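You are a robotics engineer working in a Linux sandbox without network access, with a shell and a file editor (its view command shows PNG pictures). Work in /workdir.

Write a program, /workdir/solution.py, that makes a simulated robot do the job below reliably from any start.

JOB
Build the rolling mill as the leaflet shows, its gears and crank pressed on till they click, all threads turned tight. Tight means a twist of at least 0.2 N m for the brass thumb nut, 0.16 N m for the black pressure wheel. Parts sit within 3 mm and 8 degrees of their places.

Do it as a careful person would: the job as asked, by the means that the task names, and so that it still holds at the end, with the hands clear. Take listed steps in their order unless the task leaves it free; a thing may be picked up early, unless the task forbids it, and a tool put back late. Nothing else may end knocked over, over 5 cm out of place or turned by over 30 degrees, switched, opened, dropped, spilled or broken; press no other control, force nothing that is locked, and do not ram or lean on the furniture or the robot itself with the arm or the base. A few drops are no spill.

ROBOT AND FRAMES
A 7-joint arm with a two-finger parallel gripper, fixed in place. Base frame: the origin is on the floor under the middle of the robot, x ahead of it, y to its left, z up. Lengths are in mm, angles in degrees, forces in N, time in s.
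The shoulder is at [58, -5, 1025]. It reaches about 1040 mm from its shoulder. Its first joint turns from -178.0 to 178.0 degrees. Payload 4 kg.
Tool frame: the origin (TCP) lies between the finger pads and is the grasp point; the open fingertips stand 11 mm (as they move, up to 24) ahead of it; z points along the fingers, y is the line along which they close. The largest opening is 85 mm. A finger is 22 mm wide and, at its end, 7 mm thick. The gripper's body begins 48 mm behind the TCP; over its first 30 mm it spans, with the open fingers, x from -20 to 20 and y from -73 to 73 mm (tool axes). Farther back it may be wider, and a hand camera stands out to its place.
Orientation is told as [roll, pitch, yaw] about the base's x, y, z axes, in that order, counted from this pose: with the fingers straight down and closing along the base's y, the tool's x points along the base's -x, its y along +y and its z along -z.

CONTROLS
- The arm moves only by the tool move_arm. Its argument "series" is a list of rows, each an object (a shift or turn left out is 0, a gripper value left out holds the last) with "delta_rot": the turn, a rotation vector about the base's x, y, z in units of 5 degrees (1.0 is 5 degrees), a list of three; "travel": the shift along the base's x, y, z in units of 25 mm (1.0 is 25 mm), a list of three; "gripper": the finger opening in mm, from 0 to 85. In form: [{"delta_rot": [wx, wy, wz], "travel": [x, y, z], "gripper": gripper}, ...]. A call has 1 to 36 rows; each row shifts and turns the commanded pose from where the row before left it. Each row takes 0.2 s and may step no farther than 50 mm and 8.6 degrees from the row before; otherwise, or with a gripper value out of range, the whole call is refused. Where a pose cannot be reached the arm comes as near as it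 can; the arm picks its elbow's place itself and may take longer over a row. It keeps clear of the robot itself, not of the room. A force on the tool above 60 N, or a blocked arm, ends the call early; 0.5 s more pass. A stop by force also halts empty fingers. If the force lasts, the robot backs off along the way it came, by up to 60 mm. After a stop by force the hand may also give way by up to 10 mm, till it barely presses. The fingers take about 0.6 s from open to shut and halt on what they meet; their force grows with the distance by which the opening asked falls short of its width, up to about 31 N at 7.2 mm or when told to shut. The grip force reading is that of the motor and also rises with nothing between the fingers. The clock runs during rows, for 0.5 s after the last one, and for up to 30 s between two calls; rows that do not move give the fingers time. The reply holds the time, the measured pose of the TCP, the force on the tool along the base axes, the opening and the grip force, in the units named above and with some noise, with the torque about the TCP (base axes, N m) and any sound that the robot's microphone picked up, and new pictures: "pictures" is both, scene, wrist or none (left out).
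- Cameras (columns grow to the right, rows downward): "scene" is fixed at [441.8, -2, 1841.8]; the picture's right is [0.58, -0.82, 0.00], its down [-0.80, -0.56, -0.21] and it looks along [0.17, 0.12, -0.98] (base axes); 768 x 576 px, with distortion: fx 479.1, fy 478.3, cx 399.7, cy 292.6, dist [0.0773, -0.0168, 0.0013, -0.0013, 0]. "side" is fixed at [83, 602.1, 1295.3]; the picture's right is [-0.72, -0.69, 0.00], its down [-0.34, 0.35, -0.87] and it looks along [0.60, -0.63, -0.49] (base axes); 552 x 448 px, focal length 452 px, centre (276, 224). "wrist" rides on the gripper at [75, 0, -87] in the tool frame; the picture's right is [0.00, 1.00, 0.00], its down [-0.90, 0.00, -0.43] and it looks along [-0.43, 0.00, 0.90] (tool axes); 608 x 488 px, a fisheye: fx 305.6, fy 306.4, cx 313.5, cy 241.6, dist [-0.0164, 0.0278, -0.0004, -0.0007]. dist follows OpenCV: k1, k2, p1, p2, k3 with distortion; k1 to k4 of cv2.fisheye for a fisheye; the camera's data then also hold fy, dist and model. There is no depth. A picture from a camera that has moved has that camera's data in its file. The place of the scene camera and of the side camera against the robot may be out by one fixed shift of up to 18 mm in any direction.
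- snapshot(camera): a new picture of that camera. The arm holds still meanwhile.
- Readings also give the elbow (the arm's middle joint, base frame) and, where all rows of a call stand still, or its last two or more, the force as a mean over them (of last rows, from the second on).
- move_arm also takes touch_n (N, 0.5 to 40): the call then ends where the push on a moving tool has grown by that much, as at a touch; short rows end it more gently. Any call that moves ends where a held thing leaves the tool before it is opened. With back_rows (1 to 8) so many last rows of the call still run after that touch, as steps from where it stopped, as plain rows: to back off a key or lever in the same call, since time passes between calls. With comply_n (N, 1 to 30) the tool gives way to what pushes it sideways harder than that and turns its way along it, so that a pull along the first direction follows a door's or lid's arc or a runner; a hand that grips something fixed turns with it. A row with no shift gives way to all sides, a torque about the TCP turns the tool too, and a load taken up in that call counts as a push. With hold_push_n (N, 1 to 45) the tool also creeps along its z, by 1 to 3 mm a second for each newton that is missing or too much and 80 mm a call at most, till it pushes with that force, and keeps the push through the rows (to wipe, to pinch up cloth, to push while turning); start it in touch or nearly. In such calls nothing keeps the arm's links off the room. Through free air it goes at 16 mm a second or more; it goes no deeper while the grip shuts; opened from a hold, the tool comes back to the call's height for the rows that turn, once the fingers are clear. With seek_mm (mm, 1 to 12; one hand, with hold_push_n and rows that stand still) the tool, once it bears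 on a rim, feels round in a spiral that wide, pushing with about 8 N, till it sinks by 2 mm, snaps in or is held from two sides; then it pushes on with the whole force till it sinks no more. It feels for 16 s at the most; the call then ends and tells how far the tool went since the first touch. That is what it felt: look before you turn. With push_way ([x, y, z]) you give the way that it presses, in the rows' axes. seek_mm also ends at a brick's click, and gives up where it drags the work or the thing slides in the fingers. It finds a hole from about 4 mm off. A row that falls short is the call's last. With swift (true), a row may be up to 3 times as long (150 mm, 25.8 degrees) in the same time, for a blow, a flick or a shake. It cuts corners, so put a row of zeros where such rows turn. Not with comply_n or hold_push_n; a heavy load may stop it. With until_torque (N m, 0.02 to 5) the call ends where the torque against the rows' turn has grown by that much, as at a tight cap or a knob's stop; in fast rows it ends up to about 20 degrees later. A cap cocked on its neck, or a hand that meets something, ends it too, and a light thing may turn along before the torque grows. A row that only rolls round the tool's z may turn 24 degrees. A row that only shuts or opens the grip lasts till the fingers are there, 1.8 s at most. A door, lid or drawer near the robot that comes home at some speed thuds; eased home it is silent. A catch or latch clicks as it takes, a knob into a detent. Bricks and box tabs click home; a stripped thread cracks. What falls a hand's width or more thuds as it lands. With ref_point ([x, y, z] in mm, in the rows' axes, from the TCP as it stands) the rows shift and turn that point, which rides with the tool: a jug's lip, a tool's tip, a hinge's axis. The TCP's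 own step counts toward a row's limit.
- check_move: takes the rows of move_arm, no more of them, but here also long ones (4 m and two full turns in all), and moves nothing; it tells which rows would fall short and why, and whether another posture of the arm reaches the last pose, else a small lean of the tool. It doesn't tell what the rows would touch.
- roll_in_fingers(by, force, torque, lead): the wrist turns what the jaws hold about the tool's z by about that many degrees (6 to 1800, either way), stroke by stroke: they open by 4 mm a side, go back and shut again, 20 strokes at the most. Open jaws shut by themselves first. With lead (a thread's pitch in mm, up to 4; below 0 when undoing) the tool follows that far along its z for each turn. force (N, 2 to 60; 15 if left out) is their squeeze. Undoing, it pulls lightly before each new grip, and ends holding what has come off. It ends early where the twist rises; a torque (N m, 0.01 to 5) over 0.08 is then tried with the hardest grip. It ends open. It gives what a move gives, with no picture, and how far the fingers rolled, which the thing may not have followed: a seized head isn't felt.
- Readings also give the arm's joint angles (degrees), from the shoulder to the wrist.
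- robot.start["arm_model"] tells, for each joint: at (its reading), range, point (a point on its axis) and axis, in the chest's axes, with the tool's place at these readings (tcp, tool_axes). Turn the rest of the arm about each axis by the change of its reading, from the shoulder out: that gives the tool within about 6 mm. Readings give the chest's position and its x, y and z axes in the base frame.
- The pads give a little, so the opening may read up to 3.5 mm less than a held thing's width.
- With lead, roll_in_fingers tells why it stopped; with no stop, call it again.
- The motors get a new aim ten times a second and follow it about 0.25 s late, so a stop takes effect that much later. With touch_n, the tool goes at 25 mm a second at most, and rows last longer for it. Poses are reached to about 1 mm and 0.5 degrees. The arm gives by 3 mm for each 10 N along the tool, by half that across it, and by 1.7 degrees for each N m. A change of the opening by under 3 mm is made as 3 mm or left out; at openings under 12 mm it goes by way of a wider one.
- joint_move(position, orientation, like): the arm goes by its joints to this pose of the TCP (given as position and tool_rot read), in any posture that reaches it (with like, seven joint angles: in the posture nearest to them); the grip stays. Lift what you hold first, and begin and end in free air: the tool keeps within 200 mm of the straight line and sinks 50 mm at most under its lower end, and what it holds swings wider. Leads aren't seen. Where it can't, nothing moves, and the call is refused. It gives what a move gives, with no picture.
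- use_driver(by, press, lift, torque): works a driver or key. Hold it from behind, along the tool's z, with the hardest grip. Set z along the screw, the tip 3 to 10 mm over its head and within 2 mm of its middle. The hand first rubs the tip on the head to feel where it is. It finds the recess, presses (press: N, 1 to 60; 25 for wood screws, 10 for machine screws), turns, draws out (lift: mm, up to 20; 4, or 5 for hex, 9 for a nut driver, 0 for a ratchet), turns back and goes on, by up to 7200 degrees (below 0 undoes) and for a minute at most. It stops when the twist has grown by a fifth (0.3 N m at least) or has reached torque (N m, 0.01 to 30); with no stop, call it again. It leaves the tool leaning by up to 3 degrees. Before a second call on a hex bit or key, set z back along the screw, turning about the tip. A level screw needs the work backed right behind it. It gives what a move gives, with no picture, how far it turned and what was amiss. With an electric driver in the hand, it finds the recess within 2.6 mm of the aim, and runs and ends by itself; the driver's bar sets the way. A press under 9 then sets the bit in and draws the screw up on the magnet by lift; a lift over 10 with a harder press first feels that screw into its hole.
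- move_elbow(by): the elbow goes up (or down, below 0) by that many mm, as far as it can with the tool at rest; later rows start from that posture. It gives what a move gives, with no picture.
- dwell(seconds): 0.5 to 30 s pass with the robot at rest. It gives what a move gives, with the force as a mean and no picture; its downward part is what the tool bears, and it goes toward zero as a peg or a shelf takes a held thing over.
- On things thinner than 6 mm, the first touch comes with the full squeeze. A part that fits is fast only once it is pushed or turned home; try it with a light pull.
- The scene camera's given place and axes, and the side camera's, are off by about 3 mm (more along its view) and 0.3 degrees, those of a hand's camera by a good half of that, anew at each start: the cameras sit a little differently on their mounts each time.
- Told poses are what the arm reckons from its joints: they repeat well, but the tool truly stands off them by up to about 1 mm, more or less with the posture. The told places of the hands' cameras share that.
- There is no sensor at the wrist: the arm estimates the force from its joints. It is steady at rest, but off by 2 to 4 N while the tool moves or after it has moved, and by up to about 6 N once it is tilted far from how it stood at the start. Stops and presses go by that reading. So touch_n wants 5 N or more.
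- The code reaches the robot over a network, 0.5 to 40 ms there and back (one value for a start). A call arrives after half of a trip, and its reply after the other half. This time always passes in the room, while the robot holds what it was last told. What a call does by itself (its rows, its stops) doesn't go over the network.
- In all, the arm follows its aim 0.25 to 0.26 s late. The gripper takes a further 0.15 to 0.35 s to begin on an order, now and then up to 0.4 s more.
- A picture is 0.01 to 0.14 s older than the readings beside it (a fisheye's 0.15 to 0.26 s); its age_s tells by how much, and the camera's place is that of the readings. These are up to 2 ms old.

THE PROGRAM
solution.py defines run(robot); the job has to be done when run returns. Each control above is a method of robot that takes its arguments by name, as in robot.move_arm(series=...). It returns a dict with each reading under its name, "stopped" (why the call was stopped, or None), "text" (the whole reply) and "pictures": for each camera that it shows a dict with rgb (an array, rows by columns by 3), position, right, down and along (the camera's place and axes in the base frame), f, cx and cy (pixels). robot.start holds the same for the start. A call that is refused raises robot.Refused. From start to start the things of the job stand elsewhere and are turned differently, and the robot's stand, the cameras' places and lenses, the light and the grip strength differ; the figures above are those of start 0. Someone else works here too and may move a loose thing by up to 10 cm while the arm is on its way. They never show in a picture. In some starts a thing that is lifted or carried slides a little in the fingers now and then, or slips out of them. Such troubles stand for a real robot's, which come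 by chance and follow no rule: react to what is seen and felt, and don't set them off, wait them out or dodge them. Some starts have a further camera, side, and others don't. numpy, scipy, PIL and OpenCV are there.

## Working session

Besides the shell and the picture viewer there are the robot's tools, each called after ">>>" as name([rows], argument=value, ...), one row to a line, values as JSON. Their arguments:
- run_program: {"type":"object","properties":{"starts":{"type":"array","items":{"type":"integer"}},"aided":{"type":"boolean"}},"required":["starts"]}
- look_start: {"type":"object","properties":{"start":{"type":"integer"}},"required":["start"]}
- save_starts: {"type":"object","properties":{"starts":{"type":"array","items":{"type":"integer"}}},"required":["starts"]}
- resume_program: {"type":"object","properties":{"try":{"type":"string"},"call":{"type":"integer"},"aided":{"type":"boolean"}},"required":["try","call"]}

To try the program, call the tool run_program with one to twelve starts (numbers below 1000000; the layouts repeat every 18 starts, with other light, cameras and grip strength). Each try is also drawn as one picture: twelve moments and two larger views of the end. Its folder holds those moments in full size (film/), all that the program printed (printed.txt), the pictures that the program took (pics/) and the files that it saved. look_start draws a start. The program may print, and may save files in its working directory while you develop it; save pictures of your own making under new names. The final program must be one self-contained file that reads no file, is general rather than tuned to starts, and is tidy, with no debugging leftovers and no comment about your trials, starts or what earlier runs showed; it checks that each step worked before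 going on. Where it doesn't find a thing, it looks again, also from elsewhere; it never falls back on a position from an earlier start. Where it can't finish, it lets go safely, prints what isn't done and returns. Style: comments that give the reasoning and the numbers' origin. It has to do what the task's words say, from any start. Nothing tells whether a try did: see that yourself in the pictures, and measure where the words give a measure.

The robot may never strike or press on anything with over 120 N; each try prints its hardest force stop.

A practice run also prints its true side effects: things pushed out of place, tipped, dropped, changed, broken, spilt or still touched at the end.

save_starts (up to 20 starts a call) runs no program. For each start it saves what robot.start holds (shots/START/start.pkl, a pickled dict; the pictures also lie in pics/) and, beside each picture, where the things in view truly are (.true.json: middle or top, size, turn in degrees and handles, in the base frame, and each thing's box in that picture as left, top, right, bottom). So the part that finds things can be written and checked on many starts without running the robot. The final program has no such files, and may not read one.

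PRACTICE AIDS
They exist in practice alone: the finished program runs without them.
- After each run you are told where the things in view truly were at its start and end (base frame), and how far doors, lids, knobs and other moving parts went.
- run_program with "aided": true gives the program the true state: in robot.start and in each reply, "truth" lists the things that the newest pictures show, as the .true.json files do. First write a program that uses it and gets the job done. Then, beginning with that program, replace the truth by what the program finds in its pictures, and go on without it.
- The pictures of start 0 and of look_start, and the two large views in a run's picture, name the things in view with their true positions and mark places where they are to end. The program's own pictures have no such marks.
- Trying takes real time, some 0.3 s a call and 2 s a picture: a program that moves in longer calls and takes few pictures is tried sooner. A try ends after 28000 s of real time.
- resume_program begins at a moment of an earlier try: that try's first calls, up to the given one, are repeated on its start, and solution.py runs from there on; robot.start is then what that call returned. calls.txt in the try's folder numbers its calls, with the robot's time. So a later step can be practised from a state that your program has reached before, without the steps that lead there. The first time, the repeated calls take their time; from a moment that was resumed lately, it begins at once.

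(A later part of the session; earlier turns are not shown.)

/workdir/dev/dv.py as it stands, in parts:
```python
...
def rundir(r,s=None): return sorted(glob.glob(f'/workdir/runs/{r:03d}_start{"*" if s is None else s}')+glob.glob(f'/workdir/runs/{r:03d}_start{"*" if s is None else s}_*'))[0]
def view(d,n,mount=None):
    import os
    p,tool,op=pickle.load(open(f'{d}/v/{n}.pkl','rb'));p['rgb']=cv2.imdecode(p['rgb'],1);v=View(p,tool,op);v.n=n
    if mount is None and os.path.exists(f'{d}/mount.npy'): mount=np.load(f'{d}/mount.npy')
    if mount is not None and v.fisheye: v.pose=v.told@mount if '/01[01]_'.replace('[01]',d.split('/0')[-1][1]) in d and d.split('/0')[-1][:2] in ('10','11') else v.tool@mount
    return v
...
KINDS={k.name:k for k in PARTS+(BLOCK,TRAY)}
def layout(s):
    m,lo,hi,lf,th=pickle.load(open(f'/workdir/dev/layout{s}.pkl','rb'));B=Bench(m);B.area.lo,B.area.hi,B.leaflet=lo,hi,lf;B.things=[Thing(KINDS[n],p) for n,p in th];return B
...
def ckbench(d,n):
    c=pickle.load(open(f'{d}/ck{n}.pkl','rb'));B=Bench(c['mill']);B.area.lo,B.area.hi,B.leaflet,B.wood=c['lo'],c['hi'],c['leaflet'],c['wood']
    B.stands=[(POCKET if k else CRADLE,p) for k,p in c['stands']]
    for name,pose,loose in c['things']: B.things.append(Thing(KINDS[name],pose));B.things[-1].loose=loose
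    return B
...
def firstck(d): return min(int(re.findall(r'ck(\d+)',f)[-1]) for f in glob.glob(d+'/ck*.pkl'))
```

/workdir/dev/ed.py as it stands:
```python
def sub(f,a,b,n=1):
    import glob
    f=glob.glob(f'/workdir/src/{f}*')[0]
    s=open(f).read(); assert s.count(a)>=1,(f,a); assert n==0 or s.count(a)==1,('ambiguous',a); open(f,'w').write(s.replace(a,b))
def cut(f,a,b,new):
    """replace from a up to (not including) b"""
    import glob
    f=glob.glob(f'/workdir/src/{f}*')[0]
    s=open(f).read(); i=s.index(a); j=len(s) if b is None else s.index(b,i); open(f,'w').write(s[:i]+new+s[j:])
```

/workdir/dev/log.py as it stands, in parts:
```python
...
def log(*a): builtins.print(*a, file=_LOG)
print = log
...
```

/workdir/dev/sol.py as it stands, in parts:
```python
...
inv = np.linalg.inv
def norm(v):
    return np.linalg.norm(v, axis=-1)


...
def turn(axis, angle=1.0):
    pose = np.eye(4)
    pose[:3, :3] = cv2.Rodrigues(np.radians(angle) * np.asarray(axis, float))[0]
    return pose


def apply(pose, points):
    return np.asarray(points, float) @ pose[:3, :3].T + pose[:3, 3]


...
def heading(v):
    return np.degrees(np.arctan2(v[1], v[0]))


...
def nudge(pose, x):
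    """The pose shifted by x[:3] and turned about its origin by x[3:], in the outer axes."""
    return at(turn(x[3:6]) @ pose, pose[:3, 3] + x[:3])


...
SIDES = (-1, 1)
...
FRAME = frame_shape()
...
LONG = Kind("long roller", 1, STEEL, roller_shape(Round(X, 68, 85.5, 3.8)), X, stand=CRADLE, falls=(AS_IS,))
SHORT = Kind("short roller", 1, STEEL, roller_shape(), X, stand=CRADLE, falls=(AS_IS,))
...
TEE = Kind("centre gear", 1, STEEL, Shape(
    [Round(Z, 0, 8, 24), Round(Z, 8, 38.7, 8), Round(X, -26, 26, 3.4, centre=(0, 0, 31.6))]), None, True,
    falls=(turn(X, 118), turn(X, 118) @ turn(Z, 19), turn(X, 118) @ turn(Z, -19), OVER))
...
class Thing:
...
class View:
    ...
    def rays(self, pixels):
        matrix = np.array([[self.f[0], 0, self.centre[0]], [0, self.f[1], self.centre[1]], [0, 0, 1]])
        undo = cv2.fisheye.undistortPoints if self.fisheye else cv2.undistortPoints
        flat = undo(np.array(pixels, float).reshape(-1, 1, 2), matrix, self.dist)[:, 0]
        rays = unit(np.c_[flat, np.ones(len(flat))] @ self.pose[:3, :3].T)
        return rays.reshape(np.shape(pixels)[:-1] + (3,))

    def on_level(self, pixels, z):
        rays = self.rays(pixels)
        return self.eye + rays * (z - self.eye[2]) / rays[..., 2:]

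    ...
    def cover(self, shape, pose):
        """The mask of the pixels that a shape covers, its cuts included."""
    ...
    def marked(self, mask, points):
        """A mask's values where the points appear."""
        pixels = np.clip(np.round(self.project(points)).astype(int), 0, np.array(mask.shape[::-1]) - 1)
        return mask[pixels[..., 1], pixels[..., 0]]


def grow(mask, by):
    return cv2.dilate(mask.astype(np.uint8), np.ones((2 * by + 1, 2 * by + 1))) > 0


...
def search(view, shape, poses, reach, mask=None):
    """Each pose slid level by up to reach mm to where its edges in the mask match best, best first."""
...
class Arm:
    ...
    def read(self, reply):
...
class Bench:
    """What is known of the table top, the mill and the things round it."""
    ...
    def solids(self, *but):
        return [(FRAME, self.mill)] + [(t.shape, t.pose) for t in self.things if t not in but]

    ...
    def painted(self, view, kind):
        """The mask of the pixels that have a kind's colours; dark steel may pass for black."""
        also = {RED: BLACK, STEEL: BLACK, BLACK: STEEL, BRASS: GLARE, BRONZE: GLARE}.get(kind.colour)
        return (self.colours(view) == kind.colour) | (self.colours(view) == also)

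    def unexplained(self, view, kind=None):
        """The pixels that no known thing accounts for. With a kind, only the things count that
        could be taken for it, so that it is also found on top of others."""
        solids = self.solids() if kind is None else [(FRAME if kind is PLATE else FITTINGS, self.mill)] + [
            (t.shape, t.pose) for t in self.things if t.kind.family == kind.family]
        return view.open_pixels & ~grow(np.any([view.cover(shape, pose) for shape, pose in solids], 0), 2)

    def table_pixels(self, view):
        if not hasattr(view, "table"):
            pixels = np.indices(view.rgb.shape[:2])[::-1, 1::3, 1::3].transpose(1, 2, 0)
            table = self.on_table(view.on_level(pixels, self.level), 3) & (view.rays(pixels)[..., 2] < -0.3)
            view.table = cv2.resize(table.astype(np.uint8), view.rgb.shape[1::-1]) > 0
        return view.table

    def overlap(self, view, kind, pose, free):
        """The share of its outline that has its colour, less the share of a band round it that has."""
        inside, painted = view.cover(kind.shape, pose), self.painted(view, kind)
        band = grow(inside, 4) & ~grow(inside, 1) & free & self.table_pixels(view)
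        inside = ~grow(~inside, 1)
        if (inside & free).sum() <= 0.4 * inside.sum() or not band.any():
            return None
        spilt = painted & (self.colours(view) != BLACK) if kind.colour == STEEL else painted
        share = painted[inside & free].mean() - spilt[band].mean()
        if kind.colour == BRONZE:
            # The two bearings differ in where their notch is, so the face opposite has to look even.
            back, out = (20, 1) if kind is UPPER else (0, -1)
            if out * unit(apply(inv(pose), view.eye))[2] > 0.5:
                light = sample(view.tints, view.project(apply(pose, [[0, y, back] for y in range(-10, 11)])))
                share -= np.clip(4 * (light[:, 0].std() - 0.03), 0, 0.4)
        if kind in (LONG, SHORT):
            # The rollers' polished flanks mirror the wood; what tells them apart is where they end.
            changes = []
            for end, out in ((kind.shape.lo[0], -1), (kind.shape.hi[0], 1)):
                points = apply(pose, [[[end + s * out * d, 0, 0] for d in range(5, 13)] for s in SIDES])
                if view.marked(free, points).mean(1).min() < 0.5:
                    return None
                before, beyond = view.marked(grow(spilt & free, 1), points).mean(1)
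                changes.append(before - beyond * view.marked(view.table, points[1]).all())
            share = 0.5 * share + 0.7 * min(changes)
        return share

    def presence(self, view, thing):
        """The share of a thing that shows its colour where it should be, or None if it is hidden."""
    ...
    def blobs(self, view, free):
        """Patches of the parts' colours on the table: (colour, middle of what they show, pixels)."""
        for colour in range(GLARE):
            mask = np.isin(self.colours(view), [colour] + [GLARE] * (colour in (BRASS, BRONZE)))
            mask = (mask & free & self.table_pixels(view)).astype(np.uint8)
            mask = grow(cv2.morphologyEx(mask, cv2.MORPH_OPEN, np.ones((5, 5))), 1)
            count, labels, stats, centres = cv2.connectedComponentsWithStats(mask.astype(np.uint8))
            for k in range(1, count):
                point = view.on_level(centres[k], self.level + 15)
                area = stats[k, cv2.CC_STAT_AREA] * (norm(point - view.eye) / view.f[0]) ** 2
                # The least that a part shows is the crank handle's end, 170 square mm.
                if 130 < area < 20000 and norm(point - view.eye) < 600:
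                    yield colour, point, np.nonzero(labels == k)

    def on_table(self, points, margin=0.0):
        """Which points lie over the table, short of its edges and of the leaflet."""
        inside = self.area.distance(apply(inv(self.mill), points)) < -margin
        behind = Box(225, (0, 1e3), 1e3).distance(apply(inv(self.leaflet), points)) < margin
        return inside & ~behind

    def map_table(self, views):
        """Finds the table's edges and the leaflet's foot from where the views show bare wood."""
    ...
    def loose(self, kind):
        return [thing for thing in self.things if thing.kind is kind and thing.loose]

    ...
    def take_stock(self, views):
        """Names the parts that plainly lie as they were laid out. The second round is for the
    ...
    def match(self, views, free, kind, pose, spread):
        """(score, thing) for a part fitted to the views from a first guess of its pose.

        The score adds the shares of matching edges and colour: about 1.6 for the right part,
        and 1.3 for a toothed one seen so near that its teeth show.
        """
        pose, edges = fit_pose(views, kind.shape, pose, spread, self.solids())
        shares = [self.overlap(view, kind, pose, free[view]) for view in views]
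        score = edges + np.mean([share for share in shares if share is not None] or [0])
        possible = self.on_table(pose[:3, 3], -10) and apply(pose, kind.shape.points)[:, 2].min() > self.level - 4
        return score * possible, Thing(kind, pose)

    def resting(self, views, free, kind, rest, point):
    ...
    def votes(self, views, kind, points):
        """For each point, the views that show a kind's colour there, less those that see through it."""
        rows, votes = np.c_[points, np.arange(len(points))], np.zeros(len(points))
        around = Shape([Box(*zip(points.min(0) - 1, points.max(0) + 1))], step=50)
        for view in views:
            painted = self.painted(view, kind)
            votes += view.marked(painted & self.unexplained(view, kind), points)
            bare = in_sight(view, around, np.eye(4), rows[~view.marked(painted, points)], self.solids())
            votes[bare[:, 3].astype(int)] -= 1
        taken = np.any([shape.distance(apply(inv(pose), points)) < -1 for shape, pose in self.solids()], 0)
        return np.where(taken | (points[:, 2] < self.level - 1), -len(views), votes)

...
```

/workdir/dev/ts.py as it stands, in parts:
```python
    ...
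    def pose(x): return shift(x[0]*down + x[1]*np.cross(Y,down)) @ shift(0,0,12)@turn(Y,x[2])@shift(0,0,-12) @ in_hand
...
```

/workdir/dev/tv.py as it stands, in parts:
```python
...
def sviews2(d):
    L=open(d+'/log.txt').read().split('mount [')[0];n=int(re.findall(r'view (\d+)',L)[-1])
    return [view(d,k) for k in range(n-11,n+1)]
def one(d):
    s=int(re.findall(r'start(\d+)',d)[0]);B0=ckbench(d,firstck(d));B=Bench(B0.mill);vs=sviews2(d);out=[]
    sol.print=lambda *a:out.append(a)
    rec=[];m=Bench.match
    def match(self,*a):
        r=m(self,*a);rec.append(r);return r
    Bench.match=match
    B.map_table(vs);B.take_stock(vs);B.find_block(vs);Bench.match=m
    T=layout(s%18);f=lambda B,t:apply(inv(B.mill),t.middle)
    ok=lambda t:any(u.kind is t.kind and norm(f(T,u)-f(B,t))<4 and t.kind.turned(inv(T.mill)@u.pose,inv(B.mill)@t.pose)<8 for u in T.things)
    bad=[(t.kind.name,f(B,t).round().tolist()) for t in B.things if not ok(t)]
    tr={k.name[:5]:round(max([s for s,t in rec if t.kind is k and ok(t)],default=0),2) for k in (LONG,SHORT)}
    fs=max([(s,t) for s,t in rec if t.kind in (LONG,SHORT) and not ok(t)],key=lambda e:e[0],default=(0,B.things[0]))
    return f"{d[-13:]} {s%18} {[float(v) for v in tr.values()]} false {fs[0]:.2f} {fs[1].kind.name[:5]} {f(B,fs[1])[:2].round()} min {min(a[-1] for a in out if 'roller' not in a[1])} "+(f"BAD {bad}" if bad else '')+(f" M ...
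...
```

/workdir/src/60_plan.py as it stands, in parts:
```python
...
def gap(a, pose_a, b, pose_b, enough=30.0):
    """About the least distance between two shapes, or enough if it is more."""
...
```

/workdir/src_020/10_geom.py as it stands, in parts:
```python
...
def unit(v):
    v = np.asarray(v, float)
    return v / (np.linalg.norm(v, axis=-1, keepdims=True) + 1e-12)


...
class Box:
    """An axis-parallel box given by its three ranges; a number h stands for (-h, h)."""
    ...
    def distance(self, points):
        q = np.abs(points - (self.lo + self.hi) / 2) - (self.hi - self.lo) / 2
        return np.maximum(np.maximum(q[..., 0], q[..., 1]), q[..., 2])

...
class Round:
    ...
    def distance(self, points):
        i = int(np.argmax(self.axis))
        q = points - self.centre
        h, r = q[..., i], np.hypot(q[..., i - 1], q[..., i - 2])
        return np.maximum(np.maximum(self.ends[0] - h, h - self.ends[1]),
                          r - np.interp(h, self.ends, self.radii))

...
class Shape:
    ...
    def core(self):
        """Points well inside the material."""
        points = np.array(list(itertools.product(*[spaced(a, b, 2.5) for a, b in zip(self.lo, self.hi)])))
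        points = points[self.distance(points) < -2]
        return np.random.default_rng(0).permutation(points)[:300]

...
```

View /workdir/pics/a.png

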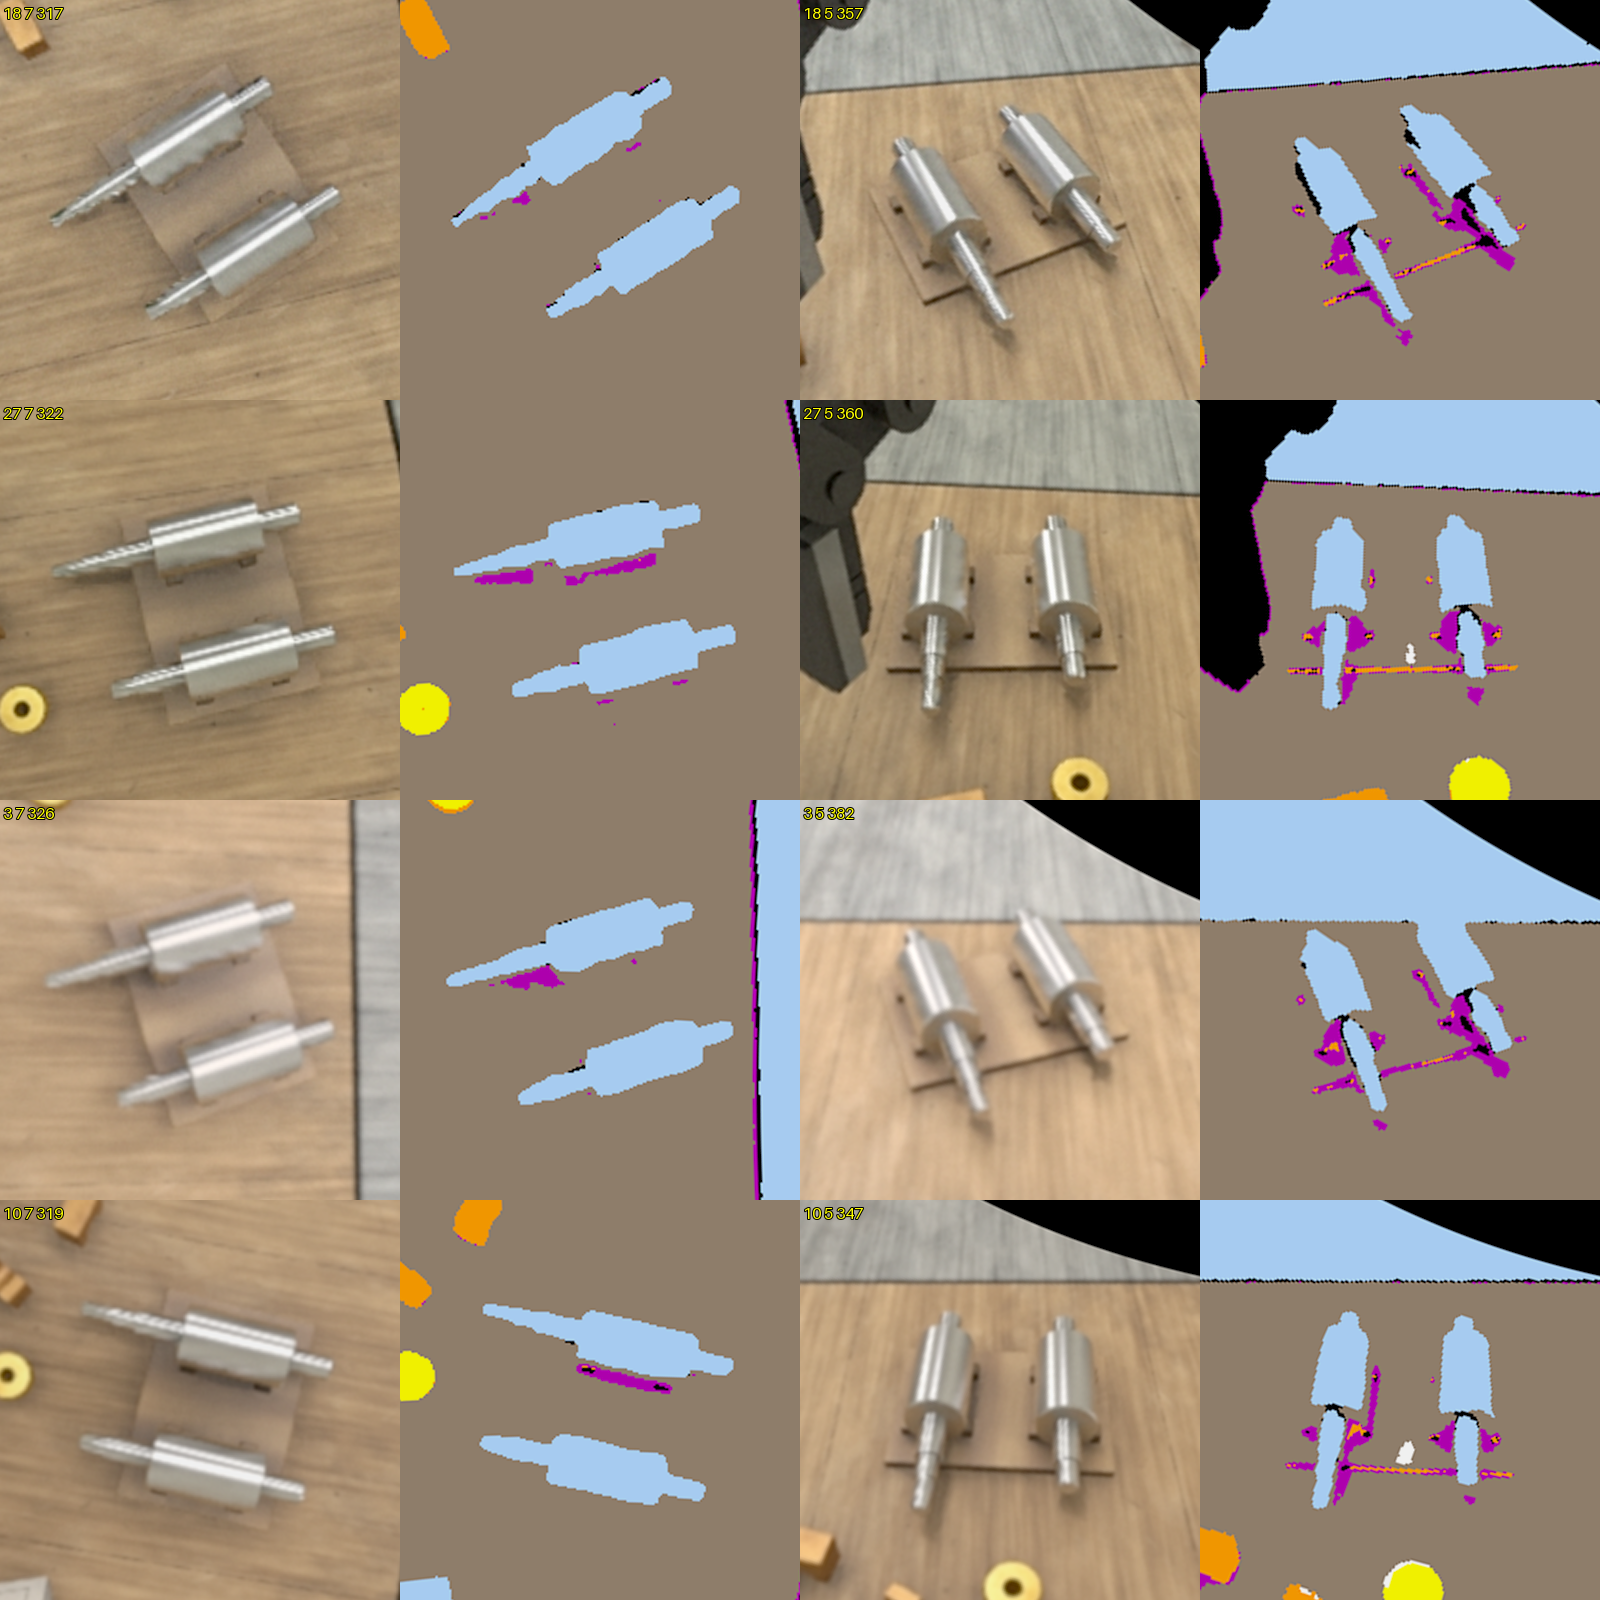

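```bash
cd /workdir/dev; cat > q.py <<'E'
from tv import *
for r,s in ((23,18),(20,27),(22,3),(22,10),(20,5)):
    d=rundir(r,s);B=Bench(ckbench(d,firstck(d)).mill);T=layout(s%18);vs=sviews2(d);B.map_table(vs);print('==',s)
    def match(self,views,free,kind,pose,spread):
        r=M(self,views,free,kind,pose,spread);t=r[1]
        if kind in (LONG,SHORT) and r[0]>0.7:
            u=min([u for u in T.things if u.kind in (LONG,SHORT)],key=lambda u:norm(apply(inv(T.mill),u.middle)-apply(inv(B.mill),t.middle)))
            e=inv(inv(T.mill)@u.pose)@inv(B.mill)@t.pose
            print(kind.name[:5],'on',u.kind.name[:5],e[:2,3].round(1),round(heading(e[:3,0])),'score %.2f'%r[0],[(v.n,(lambda x:x and round(float(x),2))(self.overlap(v,kind,t.pose,free[v]))) for v in views])
        return r
    M=Bench.match;Bench.match=match;sol.print=lambda *a:0;B.take_stock(vs);Bench.match=M
E
python3 q.py
```

```text
== 18
long  on long  [ 0.1 -0.2] 0 score 1.26 [(7, 1.12), (5, 0.53)]
long  on long  [ 0.1 -0.1] -179 score 0.75 [(7, 0.38), (5, None)]
short on long  [ 0.1 -0.2] 1 score 0.81 [(7, 0.41), (5, 0.34)]
short on long  [ 0.1 -0.1] -179 score 0.77 [(7, 0.39), (5, 0.33)]
short on long  [ 0.  -3.3] 176 score 0.70 [(7, 0.5), (5, 0.25)]
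long  on short [-0.1  5. ] -1 score 0.88 [(7, 0.42), (5, 0.37)]
long  on short [-0.1  4.6] -180 score 0.81 [(7, 0.39), (5, 0.35)]
short on short [0.2 1.5] 3 score 1.30 [(7, 1.09), (5, 0.68)]
short on short [-0.2  2.5] -6 score 0.73 [(7, 0.32), (5, 0.31)]
short on short [0.4 1.7] -176 score 0.70 [(7, 0.35), (5, 0.3)]
short on short [-0.1  2.3] 175 score 1.05 [(7, 0.42), (5, 0.93)]
long  on long  [ 670.2 -180.7] -15 score 1.06 [(12, 0.89), (13, None)]
short on long  [ 669.4 -188.4] -27 score 1.05 [(12, 0.89), (13, None)]
short on long  [ 673.9 -191.5] 150 score 0.91 [(12, 0.79), (13, None)]
long  on long  [ 0.1 -0.2] 0 score 1.26 [(5, 0.53), (7, 1.12)]
long  on long  [ 0.1 -1.8] -2 score 0.73 [(5, 0.36), (7, 0.36)]
long  on long  [ 0.2 -0.1] -179 score 0.75 [(5, None), (7, 0.38)]
long  on long  [ 0.1 -0.1] -180 score 0.75 [(5, None), (7, 0.37)]
short on long  [ 0.1 -0.2] 1 score 0.81 [(5, 0.34), (7, 0.41)]
short on long  [ 0.1 -0.1] -179 score 0.77 [(5, 0.33), (7, 0.39)]
short on long  [ 0.1 -0.1] -179 score 0.77 [(5, 0.33), (7, 0.39)]
short on long  [ 0.1 -0.2] 1 score 0.81 [(5, 0.34), (7, 0.41)]
long  on short [-0.1  5. ] -1 score 0.87 [(5, 0.37), (7, 0.42)]
long  on short [-0.  5.] 180 score 0.82 [(5, 0.36), (7, 0.38)]
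long  on short [-0.1  4.7] -180 score 0.80 [(5, 0.35), (7, 0.38)]
long  on short [-0.1  5. ] -1 score 0.87 [(5, 0.37), (7, 0.42)]
short on short [-0.1  5.1] -1 score 1.38 [(5, 0.56), (7, 1.13)]
short on short [-0.   5.1] 179 score 0.87 [(5, 0.37), (7, 0.4)]
short on short [-0.1  5.1] 180 score 0.86 [(5, 0.37), (7, 0.39)]
short on short [-0.1  5.1] -1 score 1.38 [(5, 0.56), (7, 1.13)]
long  on short [432.2  24.4] -177 score 0.86 [(4, 0.6), (13, None)]
short on short [428.5  23.4] -179 score 0.93 [(4, 0.68), (13, None)]
long  on long  [ 0.1 -0.2] 0 score 1.26 [(7, 1.12), (5, 0.53)]
long  on long  [ 0.1 -0.1] -179 score 0.75 [(7, 0.38), (5, None)]
long  on long  [ 0.1 -0.2] 0 score 1.26 [(5, 0.53), (7, 1.12)]
long  on long  [ 0.1 -1.8] -2 score 0.73 [(5, 0.36), (7, 0.36)]
long  on long  [ 0.2 -0.1] -179 score 0.75 [(5, None), (7, 0.38)]
long  on long  [ 0.1 -0.1] -180 score 0.75 [(5, None), (7, 0.37)]
long  on short [432.2  24.4] -177 score 0.86 [(4, 0.6), (13, None)]
long  on long  [ 0.1 -0.2] 0 score 1.26 [(7, 1.12), (5, 0.53)]
long  on long  [ 0.1 -0.1] -179 score 0.75 [(7, 0.38), (5, None)]
long  on short [432.2  24.4] -177 score 0.86 [(4, 0.6), (13, None)]
== 27
long  on short [ 0.2 -0.2] -1 score 0.76 [(7, 0.4), (5, 0.33)]
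long  on short [ 0.3 -0.2] 179 score 0.72 [(7, 0.36), (5, 0.32)]
short on short [ 0.2 -0.1] -1 score 1.33 [(7, 1.11), (5, 0.7)]
short on short [0.2 2.1] -4 score 1.23 [(7, 1.13), (5, 0.37)]
short on short [0.3 0.4] -179 score 0.70 [(7, 0.37), (5, 0.32)]
short on short [0.2 2.2] 176 score 0.81 [(7, 0.4), (5, 0.35)]
long  on long  [0.1 4.1] -3 score 1.06 [(7, 0.33), (8, 1.09)]
short on long  [ 0.1 -0.5] 5 score 1.25 [(7, 1.07), (8, 0.65)]
short on long  [ 0.2 -0.3] -179 score 0.85 [(7, 0.39), (8, 0.39)]
short on long  [ 0.2 -0.3] -179 score 0.85 [(7, 0.39), (8, 0.39)]
short on long  [ 0.1 -0.5] 5 score 1.33 [(7, 0.97), (8, 0.9)]
long  on long  [ 0.  -0.2] -2 score 1.39 [(8, 0.82), (7, 1.1)]
long  on long  [ 0.2 -2.6] 3 score 1.52 [(8, 1.05), (7, 1.11)]
long  on long  [0.1 0.1] 179 score 0.81 [(8, 0.38), (7, 0.37)]
long  on long  [ 0.2 -2.1] -177 score 0.71 [(8, 0.33), (7, 0.37)]
short on long  [ 0.1 -0.1] 0 score 0.91 [(8, 0.41), (7, 0.41)]
short on long  [ 0.1 -0.3] 1 score 0.91 [(8, 0.41), (7, 0.41)]
short on long  [ 0.1 -0.1] 180 score 0.84 [(8, 0.39), (7, 0.39)]
short on long  [ 0.2 -0.3] -179 score 0.85 [(8, 0.39), (7, 0.39)]
long  on short [0.2 2. ] -4 score 0.83 [(5, 0.36), (7, 0.42)]
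long  on short [0.2 2.3] 176 score 0.76 [(5, 0.35), (7, 0.39)]
long  on short [0.2 2.3] 176 score 0.76 [(5, 0.35), (7, 0.39)]
long  on short [0.2 2. ] -4 score 0.83 [(5, 0.36), (7, 0.42)]
short on short [0.2 2.2] -4 score 1.22 [(5, 0.37), (7, 1.13)]
short on short [0.2 2.1] 176 score 0.81 [(5, 0.35), (7, 0.4)]
short on short [0.2 2.3] 176 score 0.81 [(5, 0.35), (7, 0.4)]
short on short [0.2 2. ] -4 score 1.24 [(5, 0.37), (7, 1.13)]
long  on short [ 13.1 267.7] -20 score 1.24 [(14, 0.93)]
long  on short [ 13.8 267.3] -20 score 1.26 [(14, 0.93)]
long  on short [ 13.1 267.8] 159 score 1.20 [(14, 0.91)]
long  on short [ 13.2 267.6] 159 score 1.19 [(14, 0.9)]
short on short [ 12.9 267.8] -22 score 1.28 [(14, 0.93)]
short on short [ 13.  267.7] -21 score 1.27 [(14, 0.92)]
short on short [ 0.2 -0.1] -1 score 1.33 [(7, 1.11), (5, 0.7)]
short on short [0.2 2.1] -4 score 1.23 [(7, 1.13), (5, 0.37)]
short on short [0.3 0.4] -179 score 0.70 [(7, 0.37), (5, 0.32)]
short on short [0.2 2.2] 176 score 0.81 [(7, 0.4), (5, 0.35)]
short on short [0.2 2.2] -4 score 1.22 [(5, 0.37), (7, 1.13)]
short on short [0.2 2.1] 176 score 0.81 [(5, 0.35), (7, 0.4)]
short on short [0.2 2.3] 176 score 0.81 [(5, 0.35), (7, 0.4)]
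short on short [0.2 2. ] -4 score 1.24 [(5, 0.37), (7, 1.13)]
short on short [ 12.9 267.8] -22 score 1.28 [(14, 0.93)]
short on short [ 13.  267.7] -21 score 1.27 [(14, 0.92)]
short on short [ 0.2 -0.1] -1 score 1.33 [(7, 1.11), (5, 0.7)]
short on short [0.2 2.1] -4 score 1.23 [(7, 1.13), (5, 0.37)]
short on short [0.3 0.4] -179 score 0.70 [(7, 0.37), (5, 0.32)]
short on short [0.2 2.2] 176 score 0.81 [(7, 0.4), (5, 0.35)]
short on short [ 12.9 267.8] -22 score 1.28 [(14, 0.93)]
short on short [ 13.  267.7] -21 score 1.27 [(14, 0.92)]
== 3
long  on short [0.6 2.9] 175 score 0.75 [(7, 0.39), (5, 0.45)]
short on short [0.4 2.5] -4 score 1.49 [(7, 1.12), (5, 1.07)]
short on short [-0.1 -1. ] 0 score 1.34 [(7, 1.09), (5, 1.0)]
short on short [0.6 2.9] 176 score 0.78 [(7, 0.39), (5, 0.44)]
long  on long  [2.2 3.1] -3 score 1.09 [(7, 1.13), (5, 0.35)]
long  on long  [2.2 3.1] -3 score 1.10 [(7, 1.12), (5, 0.35)]
short on long  [2.2 3.1] -3 score 0.74 [(7, 0.41), (5, 0.34)]
short on long  [2.2 3.1] 177 score 0.71 [(7, 0.39), (5, 0.33)]
short on long  [2.2 3.1] 177 score 0.71 [(7, 0.39), (5, 0.32)]
short on long  [2.2 3.1] -3 score 0.74 [(7, 0.41), (5, 0.34)]
long  on long  [2.2 3.1] -3 score 1.09 [(5, 0.35), (7, 1.13)]
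long  on long  [2.2 3.1] -3 score 1.10 [(5, 0.35), (7, 1.13)]
short on long  [2.3 3.1] -3 score 0.74 [(5, 0.34), (7, 0.41)]
short on long  [2.3 3.1] 176 score 0.71 [(5, 0.32), (7, 0.39)]
short on long  [2.3 3.1] 176 score 0.71 [(5, 0.33), (7, 0.39)]
short on long  [2.3 3. ] -3 score 0.74 [(5, 0.34), (7, 0.41)]
long  on short [109.8 179.7] -18 score 1.03 [(14, 0.82)]
long  on short [ 95.2 165.1] 128 score 0.73 [(5, None), (14, 0.62)]
long  on long  [2.2 3.1] -3 score 1.09 [(7, 1.13), (5, 0.35)]
long  on long  [2.2 3.1] -3 score 1.10 [(7, 1.12), (5, 0.35)]
long  on long  [2.2 3.1] -3 score 1.09 [(5, 0.35), (7, 1.13)]
long  on long  [2.2 3.1] -3 score 1.10 [(5, 0.35), (7, 1.13)]
long  on short [109.8 179.7] -18 score 1.03 [(14, 0.82)]
long  on short [ 95.2 165.1] 128 score 0.73 [(5, None), (14, 0.62)]
long  on long  [2.2 3.1] -3 score 1.09 [(7, 1.13), (5, 0.35)]
long  on long  [2.2 3.1] -3 score 1.10 [(7, 1.12), (5, 0.35)]
long  on long  [2.2 3.1] -3 score 1.09 [(5, 0.35), (7, 1.13)]
long  on long  [2.2 3.1] -3 score 1.10 [(5, 0.35), (7, 1.13)]
long  on short [109.8 179.7] -18 score 1.03 [(14, 0.82)]
long  on short [ 95.2 165.1] 128 score 0.73 [(5, None), (14, 0.62)]
== 10
long  on short [-0.   2.5] -3 score 0.74 [(7, 0.42), (5, 0.36)]
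short on short [-0.   2.4] -3 score 1.23 [(7, 1.14), (5, 0.55)]
short on short [0.  2.2] 177 score 0.73 [(7, 0.41), (5, 0.35)]
short on short [0.1 2.2] 177 score 0.73 [(7, 0.41), (5, 0.35)]
short on short [-0.1  2.4] -3 score 1.23 [(7, 1.14), (5, 0.55)]
long  on long  [-0.1  0.1] 0 score 1.35 [(7, 1.13), (5, 0.55)]
long  on long  [-0.3  4.6] -3 score 0.95 [(7, 0.35), (5, 0.82)]
long  on long  [-0.2  0.2] -180 score 0.80 [(7, 0.38), (5, 0.34)]
short on long  [-0.2  0.1] 1 score 0.87 [(7, 0.42), (5, 0.36)]
short on long  [-0.2  0.1] 180 score 0.85 [(7, 0.4), (5, 0.35)]
short on long  [-0.2  0.1] 180 score 0.84 [(7, 0.4), (5, 0.35)]
short on long  [-0.2  0.2] 0 score 0.87 [(7, 0.42), (5, 0.36)]
long  on short [-0.   2.4] -3 score 0.75 [(5, 0.36), (7, 0.42)]
long  on short [-0.   2.3] -3 score 0.75 [(5, 0.36), (7, 0.42)]
short on short [-0.1  2.4] -3 score 1.23 [(5, 0.55), (7, 1.14)]
short on short [0.  2.2] 177 score 0.73 [(5, 0.35), (7, 0.41)]
short on short [0.  2.2] 177 score 0.73 [(5, 0.35), (7, 0.41)]
short on short [-0.   2.4] -3 score 1.23 [(5, 0.55), (7, 1.14)]
long  on short [0.1 2. ] 177 score 0.78 [(13, 0.36), (7, 0.39)]
long  on short [0.  2.1] -3 score 0.83 [(13, 0.36), (7, 0.42)]
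short on short [0.1 2. ] 177 score 0.82 [(13, 0.37), (7, 0.41)]
short on short [0.  2.1] -3 score 1.24 [(13, 0.37), (7, 1.13)]
long  on short [0.  2.1] -3 score 0.83 [(13, 0.36), (7, 0.42)]
long  on short [0.1 2. ] 177 score 0.77 [(13, 0.36), (7, 0.39)]
short on short [0.  2.1] -3 score 1.24 [(13, 0.37), (7, 1.13)]
short on short [3.6 3.9] 174 score 0.78 [(13, 0.52), (7, 0.38)]
short on short [0.1 2. ] 177 score 0.83 [(13, 0.37), (7, 0.41)]
short on short [2.3 4.5] -5 score 1.05 [(13, 0.43), (7, 1.02)]
short on short [-0.   2.4] -3 score 1.23 [(7, 1.14), (5, 0.55)]
short on short [0.  2.2] 177 score 0.73 [(7, 0.41), (5, 0.35)]
short on short [0.1 2.2] 177 score 0.73 [(7, 0.41), (5, 0.35)]
short on short [-0.1  2.4] -3 score 1.23 [(7, 1.14), (5, 0.55)]
short on short [-0.1  2.4] -3 score 1.23 [(5, 0.55), (7, 1.14)]
short on short [0.  2.2] 177 score 0.73 [(5, 0.35), (7, 0.41)]
short on short [0.  2.2] 177 score 0.73 [(5, 0.35), (7, 0.41)]
short on short [-0.   2.4] -3 score 1.23 [(5, 0.55), (7, 1.14)]
short on short [0.1 2. ] 177 score 0.82 [(13, 0.37), (7, 0.41)]
short on short [0.  2.1] -3 score 1.24 [(13, 0.37), (7, 1.13)]
short on short [0.  2.1] -3 score 1.24 [(13, 0.37), (7, 1.13)]
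short on short [3.6 3.9] 174 score 0.78 [(13, 0.52), (7, 0.38)]
short on short [0.1 2. ] 177 score 0.83 [(13, 0.37), (7, 0.41)]
short on short [2.3 4.5] -5 score 1.05 [(13, 0.43), (7, 1.02)]
short on short [-0.   2.4] -3 score 1.23 [(7, 1.14), (5, 0.55)]
short on short [0.  2.2] 177 score 0.73 [(7, 0.41), (5, 0.35)]
short on short [0.1 2.2] 177 score 0.73 [(7, 0.41), (5, 0.35)]
short on short [-0.1  2.4] -3 score 1.23 [(7, 1.14), (5, 0.55)]
== 5
long  on short [0.1 0.1] 0 score 0.81 [(7, 0.39), (5, 0.34)]
long  on short [ 0.3 -0. ] -180 score 0.77 [(7, 0.36), (5, 0.34)]
long  on short [ 0.2 -0. ] -180 score 0.77 [(7, 0.36), (5, 0.34)]
long  on short [0.1 0.1] 0 score 0.81 [(7, 0.39), (5, 0.34)]
short on short [0.1 0.1] 0 score 1.21 [(7, 1.1), (5, 0.36)]
short on short [ 0. -0.] 0 score 1.21 [(7, 1.11), (5, 0.36)]
short on short [0.2 0.1] 180 score 0.79 [(7, 0.37), (5, 0.34)]
short on short [ 0.1 -0.4] -174 score 0.79 [(7, 0.34), (5, 0.65)]
long  on long  [ 0.1 -0. ] 0 score 1.61 [(7, 1.09), (8, 1.09)]
long  on long  [0. 0.] 180 score 0.75 [(7, 0.34), (8, 0.35)]
long  on long  [ 0.1 -0.4] -179 score 0.73 [(7, 0.35), (8, 0.35)]
short on long  [ 0.  -0.1] 0 score 0.88 [(7, 0.38), (8, 0.38)]
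short on long  [0.1 0. ] 5 score 0.99 [(7, 0.43), (8, 0.88)]
short on long  [ 0.1 -0.1] 180 score 0.80 [(7, 0.36), (8, 0.36)]
long  on short [0.1 0.1] 0 score 0.81 [(5, 0.34), (7, 0.39)]
long  on short [ 0.1 -0. ] 1 score 0.76 [(5, 0.34), (7, 0.39)]
short on short [0.1 0.1] 180 score 0.81 [(5, None), (7, 0.37)]
short on short [0.1 0.1] 0 score 1.20 [(5, 0.36), (7, 1.1)]
short on short [0.  0.1] 0 score 1.21 [(5, 0.36), (7, 1.1)]
short on short [0.1 0. ] 180 score 0.81 [(5, None), (7, 0.37)]
short on short [0.1 0.1] 0 score 1.21 [(7, 1.1), (5, 0.36)]
short on short [ 0. -0.] 0 score 1.21 [(7, 1.11), (5, 0.36)]
short on short [0.2 0.1] 180 score 0.81 [(7, 0.37), (5, None)]
short on short [0.1 0.1] 180 score 0.81 [(5, None), (7, 0.37)]
short on short [0.1 0.1] 0 score 1.20 [(5, 0.36), (7, 1.1)]
short on short [0.  0.1] 0 score 1.21 [(5, 0.36), (7, 1.1)]
short on short [0.1 0. ] 180 score 0.81 [(5, None), (7, 0.37)]
short on short [0.1 0.1] 0 score 1.21 [(7, 1.1), (5, 0.36)]
short on short [ 0. -0.] 0 score 1.21 [(7, 1.11), (5, 0.36)]
short on short [0.2 0.1] 180 score 0.81 [(7, 0.37), (5, None)]
```

```bash
cd /workdir/dev; cat > sl.py <<'E'
from dv import *
import sys
for d in sorted(sum([glob.glob(f'/workdir/runs/{p}') for p in sys.argv[1:]],[])):
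    try: B=ckbench(d,firstck(d))
    except Exception: continue
    name=None
    for l in open(d+'/log.txt'):
        if l.startswith('ROUTE'): name=' '.join(l.split()[1:3])
        m=re.search(r' p\[(.*?)\]',l)
        if m and 'left the tool' in l:
            p=apply(inv(B.mill),np.array(m[1].split(),float));print(d[-12:],name,p.round(),'OVER MILL' if abs(p[0])<80 and abs(p[1])<75 else '',l.split(' p[')[0][-22:],re.findall('row \d+',l))
E
python3 sl.py '019_*' '02[0-3]_*' 2>/dev/null
```

```text
s/019_start3 lower bearing [-75.  71. 175.] OVER MILL   #25 t98 move n10 pic ['row 4']
s/019_start3 thumb nut [-28. -50. 184.] OVER MILL #165 t392 move n12 pic ['row 8']
s/019_start3 thumb nut [ 27. -55. 176.] OVER MILL   #192 t616 move n22 ['row 8']
s/020_start4 lower bearing [-111.   59.  119.]    #25 t86 move n17 pic ['row 7']
s/020_start4 lower bearing [301. 114.  67.]    #56 t173 move n3 ['row 3']
s/020_start4 spacer 5.3 [-242. -113.   74.]    #143 t407 move n3 ['row 3']
s/020_start4 thumb nut [  54. -176.   57.]    #242 t657 move n3 ['row 3']
s/020_start4 thumb nut [-42. -35. 177.] OVER MILL   #262 t706 move n3 ['row 3']
s/020_start4 crank 10.9 [ 242. -128.   70.]    #382 t1620 move n3 ['row 3']
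/022_start11 spacer 5.3 [-61.  10. 189.] OVER MILL  #61 t171 move n16 pic ['row 11']
/022_start11 upper bearing [-111.   -0.  146.]  #108 t276 move n14 pic ['row 5']
/022_start11 crank 13.7 [ 324. -119.   46.]    #327 t1370 move n25 ['row 25']
/022_start13 pressure wheel [347.  36.  96.]  #219 t983 move n35 pic ['row 9']
/022_start13 pressure wheel [305. 139.  61.]    #230 t1017 move n3 ['row 3']
/022_start15 upper bearing [ -78. -131.  112.]   #91 t229 move n18 pic ['row 5']
/022_start17 upper bearing [-127.  -60.   64.]    #89 t242 move n3 ['row 3']
s/022_start6 centre gear [ 365. -120.   92.]  234 t1109 move n29 pic ['row 5']
s/022_start8 spacer 5.3 [-200. -117.   74.]    #67 t195 move n3 ['row 3']
s/022_start8 thumb nut [ 110. -102.  124.]  #174 t461 move n19 pic ['row 4']
/023_start19 centre gear [ 235. -110.   37.]  1279 move n4 pic g=0.0 ['row 3']
/023_start33 lower bearing [-84.  29. 172.]   #51 t140 move n28 pic ['row 7']
/023_start33 lower bearing [-32. 155.  92.]    #63 t181 move n20 ['row 15']
```

```bash
cd /workdir; cp -r src src_023; cd dev; cat ed.py; cat > q.py <<'E'
from ed import *
# --- perception
cut('50', "        inside, painted = view.cover(kind.shape, pose), self.painted(view, kind)", "        spilt = painted", '''        inside, painted = view.cover(kind.shape, pose), self.painted(view, kind)
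        telling = free & self.plain_ground(view)
        band = grow(inside, 4) & ~grow(inside, 1) & telling
        inside = ~grow(~inside, 1)
        if (inside & telling).sum() <= 0.4 * inside.sum() or not band.any():
            return None
''')
sub('50', "share = painted[inside & free].mean()", "share = painted[inside & telling].mean()")
cut('50', "            changes = []\n", "            share = 0.5 * share", '''            changes = []
            for end, out in ((kind.shape.lo[0], -1), (kind.shape.hi[0], 1)):
                ray = apply(inv(pose), view.eye) - end * X
                end += out * 6 * abs(ray[0]) / norm(ray[1:])        # seen aslant, the end's face adds to the length
                across = np.outer(range(-8, 9, 2), unit(np.cross(X, ray)))
                points = apply(pose, [[(end + s * out * d) * X + across for d in range(5, 12)] for s in SIDES])
                if view.marked(free, points).mean((1, 2)).min() < 0.5:
                    return None
                changes.append(view.marked(spilt & free, points[0]).any(1).mean()
                               - view.marked(spilt & telling, points[1]).any(1).mean())
''')
cut('50', "    def table_pixels(self, view):", "    def overlap(", '''    def plain_ground(self, view):
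        """The pixels that have the table or the frame behind them; floor, wall and leaflet look like steel."""
        if not hasattr(view, "ground"):
            pixels = np.indices(view.rgb.shape[:2])[::-1, 1::3, 1::3].transpose(1, 2, 0)
            table = self.on_table(view.on_level(pixels, self.level), 3) & (view.rays(pixels)[..., 2] < -0.3)
            table = cv2.resize(table.astype(np.uint8), view.rgb.shape[1::-1]) > 0
            view.ground = table | view.cover(FRAME, self.mill)
        return view.ground

''')
sub('50', "mask & free & self.table_pixels(view)", "mask & free & self.plain_ground(view)")
sub('50', "behind = Box(225, (0, 1e3), 1e3)", "behind = Box(225, (-12, 1e3), 1e3)")
sub('50', """        possible = self.on_table(pose[:3, 3], -10) and apply(pose, kind.shape.points)[:, 2].min() > self.level - 4
        return score * possible, Thing(kind, pose)
""", """        return score * self.possible(kind.shape, pose), Thing(kind, pose)

    def possible(self, shape, pose):
        \"\"\"Whether a thing can lie like that: over the table, not sunk into it and not in mid-air.\"\"\"
        points = apply(pose, shape.points)
        height = points[:, 2].min() - self.level
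        return bool(self.on_table(points, -12).mean() > 0.9 and height > -4
                    and (height < 20 or any(gap(shape, pose, *solid) < 5 for solid in self.solids())))
""")
sub('50', "votes += view.marked(painted & self.unexplained(view, kind), points)", "votes += view.marked(painted & self.unexplained(view, kind) & self.plain_ground(view), points)")
# gap belongs to the geometry
import re
s=open('../src/60_plan.py').read();g=re.search(r'def gap\(.*?return least\n',s,re.S)[0];open('../src/60_plan.py','w').write(s.replace(g+'\n\n',''))
open('../src/10_geom.py','a').write('\n\n'+g)
sub('10', "points = points[self.distance(points) < -2]", "depths = -self.distance(points)\n        points = points[depths > min(2, 0.7 * depths.max())]")
E
python3 q.py; ./build.sh log.py ck.py; sed -i 's/norm(f(T,u)-f(B,t))<4 /norm(f(T,u)-f(B,t))<(7 if t.kind in (LONG,SHORT) else 3) /' tv.py;  OMP_NUM_THREADS=1 OPENBLAS_NUM_THREADS=1 python3 tv.py '02[023]_*'
```

```text
def sub(f,a,b,n=1):
    import glob
    f=glob.glob(f'/workdir/src/{f}*')[0]
    s=open(f).read(); assert s.count(a)>=1,(f,a); assert n==0 or s.count(a)==1,('ambiguous',a); open(f,'w').write(s.replace(a,b))
def cut(f,a,b,new):
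    """replace from a up to (not including) b"""
    import glob
    f=glob.glob(f'/workdir/src/{f}*')[0]
    s=open(f).read(); i=s.index(a); j=len(s) if b is None else s.index(b,i); open(f,'w').write(s[:i]+new+s[j:])
ns/020_start1 1 [1.56, 1.58] false 0.92 short [-248.   65.] min 1.55 
s/020_start16 16 [1.42, 1.53] false 0.88 short [-206.   13.] min 1.5  MISS ['pressure wheel']
ns/020_start2 2 [1.66, 1.56] false 0.95 long  [-186.   -6.] min 1.59 
s/020_start27 9 [1.41, 1.53] false 0.85 short [-240.   -7.] min 1.56  MISS ['pressure wheel']
s/020_start34 16 [1.62, 1.61] false 0.89 short [-206.   12.] min 1.52  MISS ['pressure wheel']
ns/020_start4 4 [1.58, 1.36] false 1.15 short [-302.   70.] min 1.45 
ns/020_start5 5 [1.61, 1.46] false 0.88 short [-197.   -7.] min 1.46 
ns/020_start9 9 [1.51, 1.39] false 0.85 long  [-276.  239.] min 1.46  MISS ['pressure wheel']
s/022_start10 10 [1.56, 1.45] false 0.87 short [-231.   21.] min 1.46 
s/022_start11 11 [1.59, 1.47] false 1.06 short [-267.   51.] min 1.49 
s/022_start12 12 [1.56, 1.62] false 1.23 long  [-201.    7.] min 1.54 
s/022_start13 13 [1.56, 1.56] false 0.85 short [-276.   46.] min 1.45 
s/022_start15 15 [1.6, 1.64] false 0.89 short [-277.   63.] min 1.49 BAD [('centre gear', [323.0, 164.0, 19.0])]
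s/022_start17 17 [1.37, 1.5] false 1.01 short [-288.  130.] min 1.4 
ns/022_start3 3 [1.3, 1.34] false 0.98 short [-290.   79.] min 1.39 
ns/022_start6 6 [1.6, 1.67] false 1.01 long  [-279.   80.] min 1.41 
ns/022_start7 7 [1.42, 1.44] false 1.04 long  [-221.   40.] min 1.46 BAD [('centre gear', [362.0, 133.0, 19.0])]
ns/022_start8 8 [1.37, 1.54] false 1.10 short [-292.   93.] min 1.45 
s/023_start18 0 [1.47, 1.43] false 0.88 long  [-224.  116.] min 1.56 
s/023_start19 1 [1.57, 1.55] false 0.91 short [-249.   65.] min 1.48 
s/023_start20 2 [1.66, 1.44] false 0.94 short [-195.   -8.] min 1.52 
s/023_start22 4 [1.64, 1.39] false 1.18 short [-301.   70.] min 1.5 
s/023_start24 6 [1.57, 1.6] false 1.03 short [-271.   85.] min 1.46 
s/023_start25 7 [1.37, 1.5] false 1.12 long  [-223.   40.] min 1.55 BAD [('centre gear', [362.0, 133.0, 19.0])]
s/023_start28 10 [1.57, 1.54] false 1.01 short [-231.   21.] min 1.56 
s/023_start30 12 [1.5, 1.54] false 1.18 long  [-202.    7.] min 1.47 
s/023_start32 14 [1.49, 1.57] false 0.98 short [-244.   25.] min 1.57 
s/023_start33 15 [1.65, 1.71] false 0.95 short [-277.   62.] min 1.51 BAD [('centre gear', [323.0, 164.0, 19.0])]
```

```bash
cd /workdir/dev; cat > q.py <<'E'
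from tv import *
for s in (4,12,7,15):
    T=layout(s)
    for t in T.things:
        if t.kind in (LONG,SHORT,TEE): p=inv(T.mill)@t.pose;print(s,t.kind.name,apply(p,t.shape.middle).round(1),round(heading(p[:3,0])))
for r,s in ((22,7),(23,25),(22,15),(23,33)):
    d=rundir(r,s);B=ckbench(d,firstck(d));print(s,heading((inv(B.mill)@B.loose(TEE)[0].pose)[:3,0]))
def picks(d):
    ck=None
    for l in open(d+'/log.txt'):
        if l.startswith('== ck'): ck=int(l.split()[2])
        if l.startswith('ROUTE'): name=re.match(r'ROUTE ([a-z ]*) ',l)[1]
        if l.startswith('seen') and ck: yield name,int(l.split()[1]),ck,l
for d in sorted(glob.glob('/workdir/runs/02[02]_*')):
    out=[]
    for name,n,ck,l in picks(d):
        if 'roller' in name:
            B=ckbench(d,ck);t=B.loose(KINDS[name])[0];v=view(d,n);B.things.remove(t);free=B.unexplained(v,t.kind)
            x=np.array(re.findall(r'\[(.*?)\]',l)[0].split(),float);a=float(re.findall(r'\[(.*?)\]',l)[1]);p=nudge(t.pose,np.r_[x,0,0,a])
            o=[B.overlap(v,k,p@turn(Z,f),free) for k in (t.kind,LONG if t.kind is SHORT else SHORT) for f in (0,180)]
            out.append(f"{name[:5]} {(inv(t.pose)[:3,:3]@x)[:2].round(1)} {a:.0f} {l.split()[-2]} {[x and round(float(x),2) for x in o]}")
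    print(d[-7:],*out)
E
python3 q.py
```

```text
4 centre gear [383.5 179.5  19.4] 64
4 long roller [-278.6    0.5   22. ] 0
4 short roller [-287.7   67.9   22. ] 4
12 long roller [-200.9    6.5   22. ] 14
12 centre gear [304.5 133.1  19.4] 175
12 short roller [-225.   70.   22.] 16
7 centre gear [361.3 133.8  19.4] -70
7 short roller [-240.2  107.7   22. ] 11
7 long roller [-221.    40.1   22. ] 12
15 long roller [-269.6   57.8   22. ] -33
15 centre gear [323.4 164.6  19.4] 140
15 short roller [-238.7  121.5   22. ] -33
7 -61.80630741262865
25 -61.264907472698575
15 148.45464014926247
33 148.75054377014118
_start1 long  [0.3 0.3] 0 0.58 [None, None, None, None] short [ 0.1 -0.2] -0 0.68 [None, None, None, None]
start16 long  [ 0.6 -0.7] 1 0.55 [None, None, None, None] short [ 0.7 -1.8] 1 0.74 [1.12, 0.39, 0.41, None]
_start2 long  [-0.  -0.8] 1 0.58 [None, None, None, None] short [-0.  -0.5] 0 0.57 [None, None, None, None]
start27
start34
_start4 long  [-0.2  0.2] 1 0.46 [None, None, None, None] long  [0.6 0.4] -0 0.45 [None, None, None, None] short [-0.3  0.1] 0 0.47 [None, None, None, None]Traceback (most recent call last):
  File "/workdir/dev/q.py", line 16, in <module>
    for name,n,ck,l in picks(d):
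                       ~~~~~^^^
  File "/workdir/dev/q.py", line 13, in picks
    if l.startswith('seen') and ck: yield name,int(l.split()[1]),ck,l
                                          ^^^^
UnboundLocalError: cannot access local variable 'name' where it is not associated with a value
```

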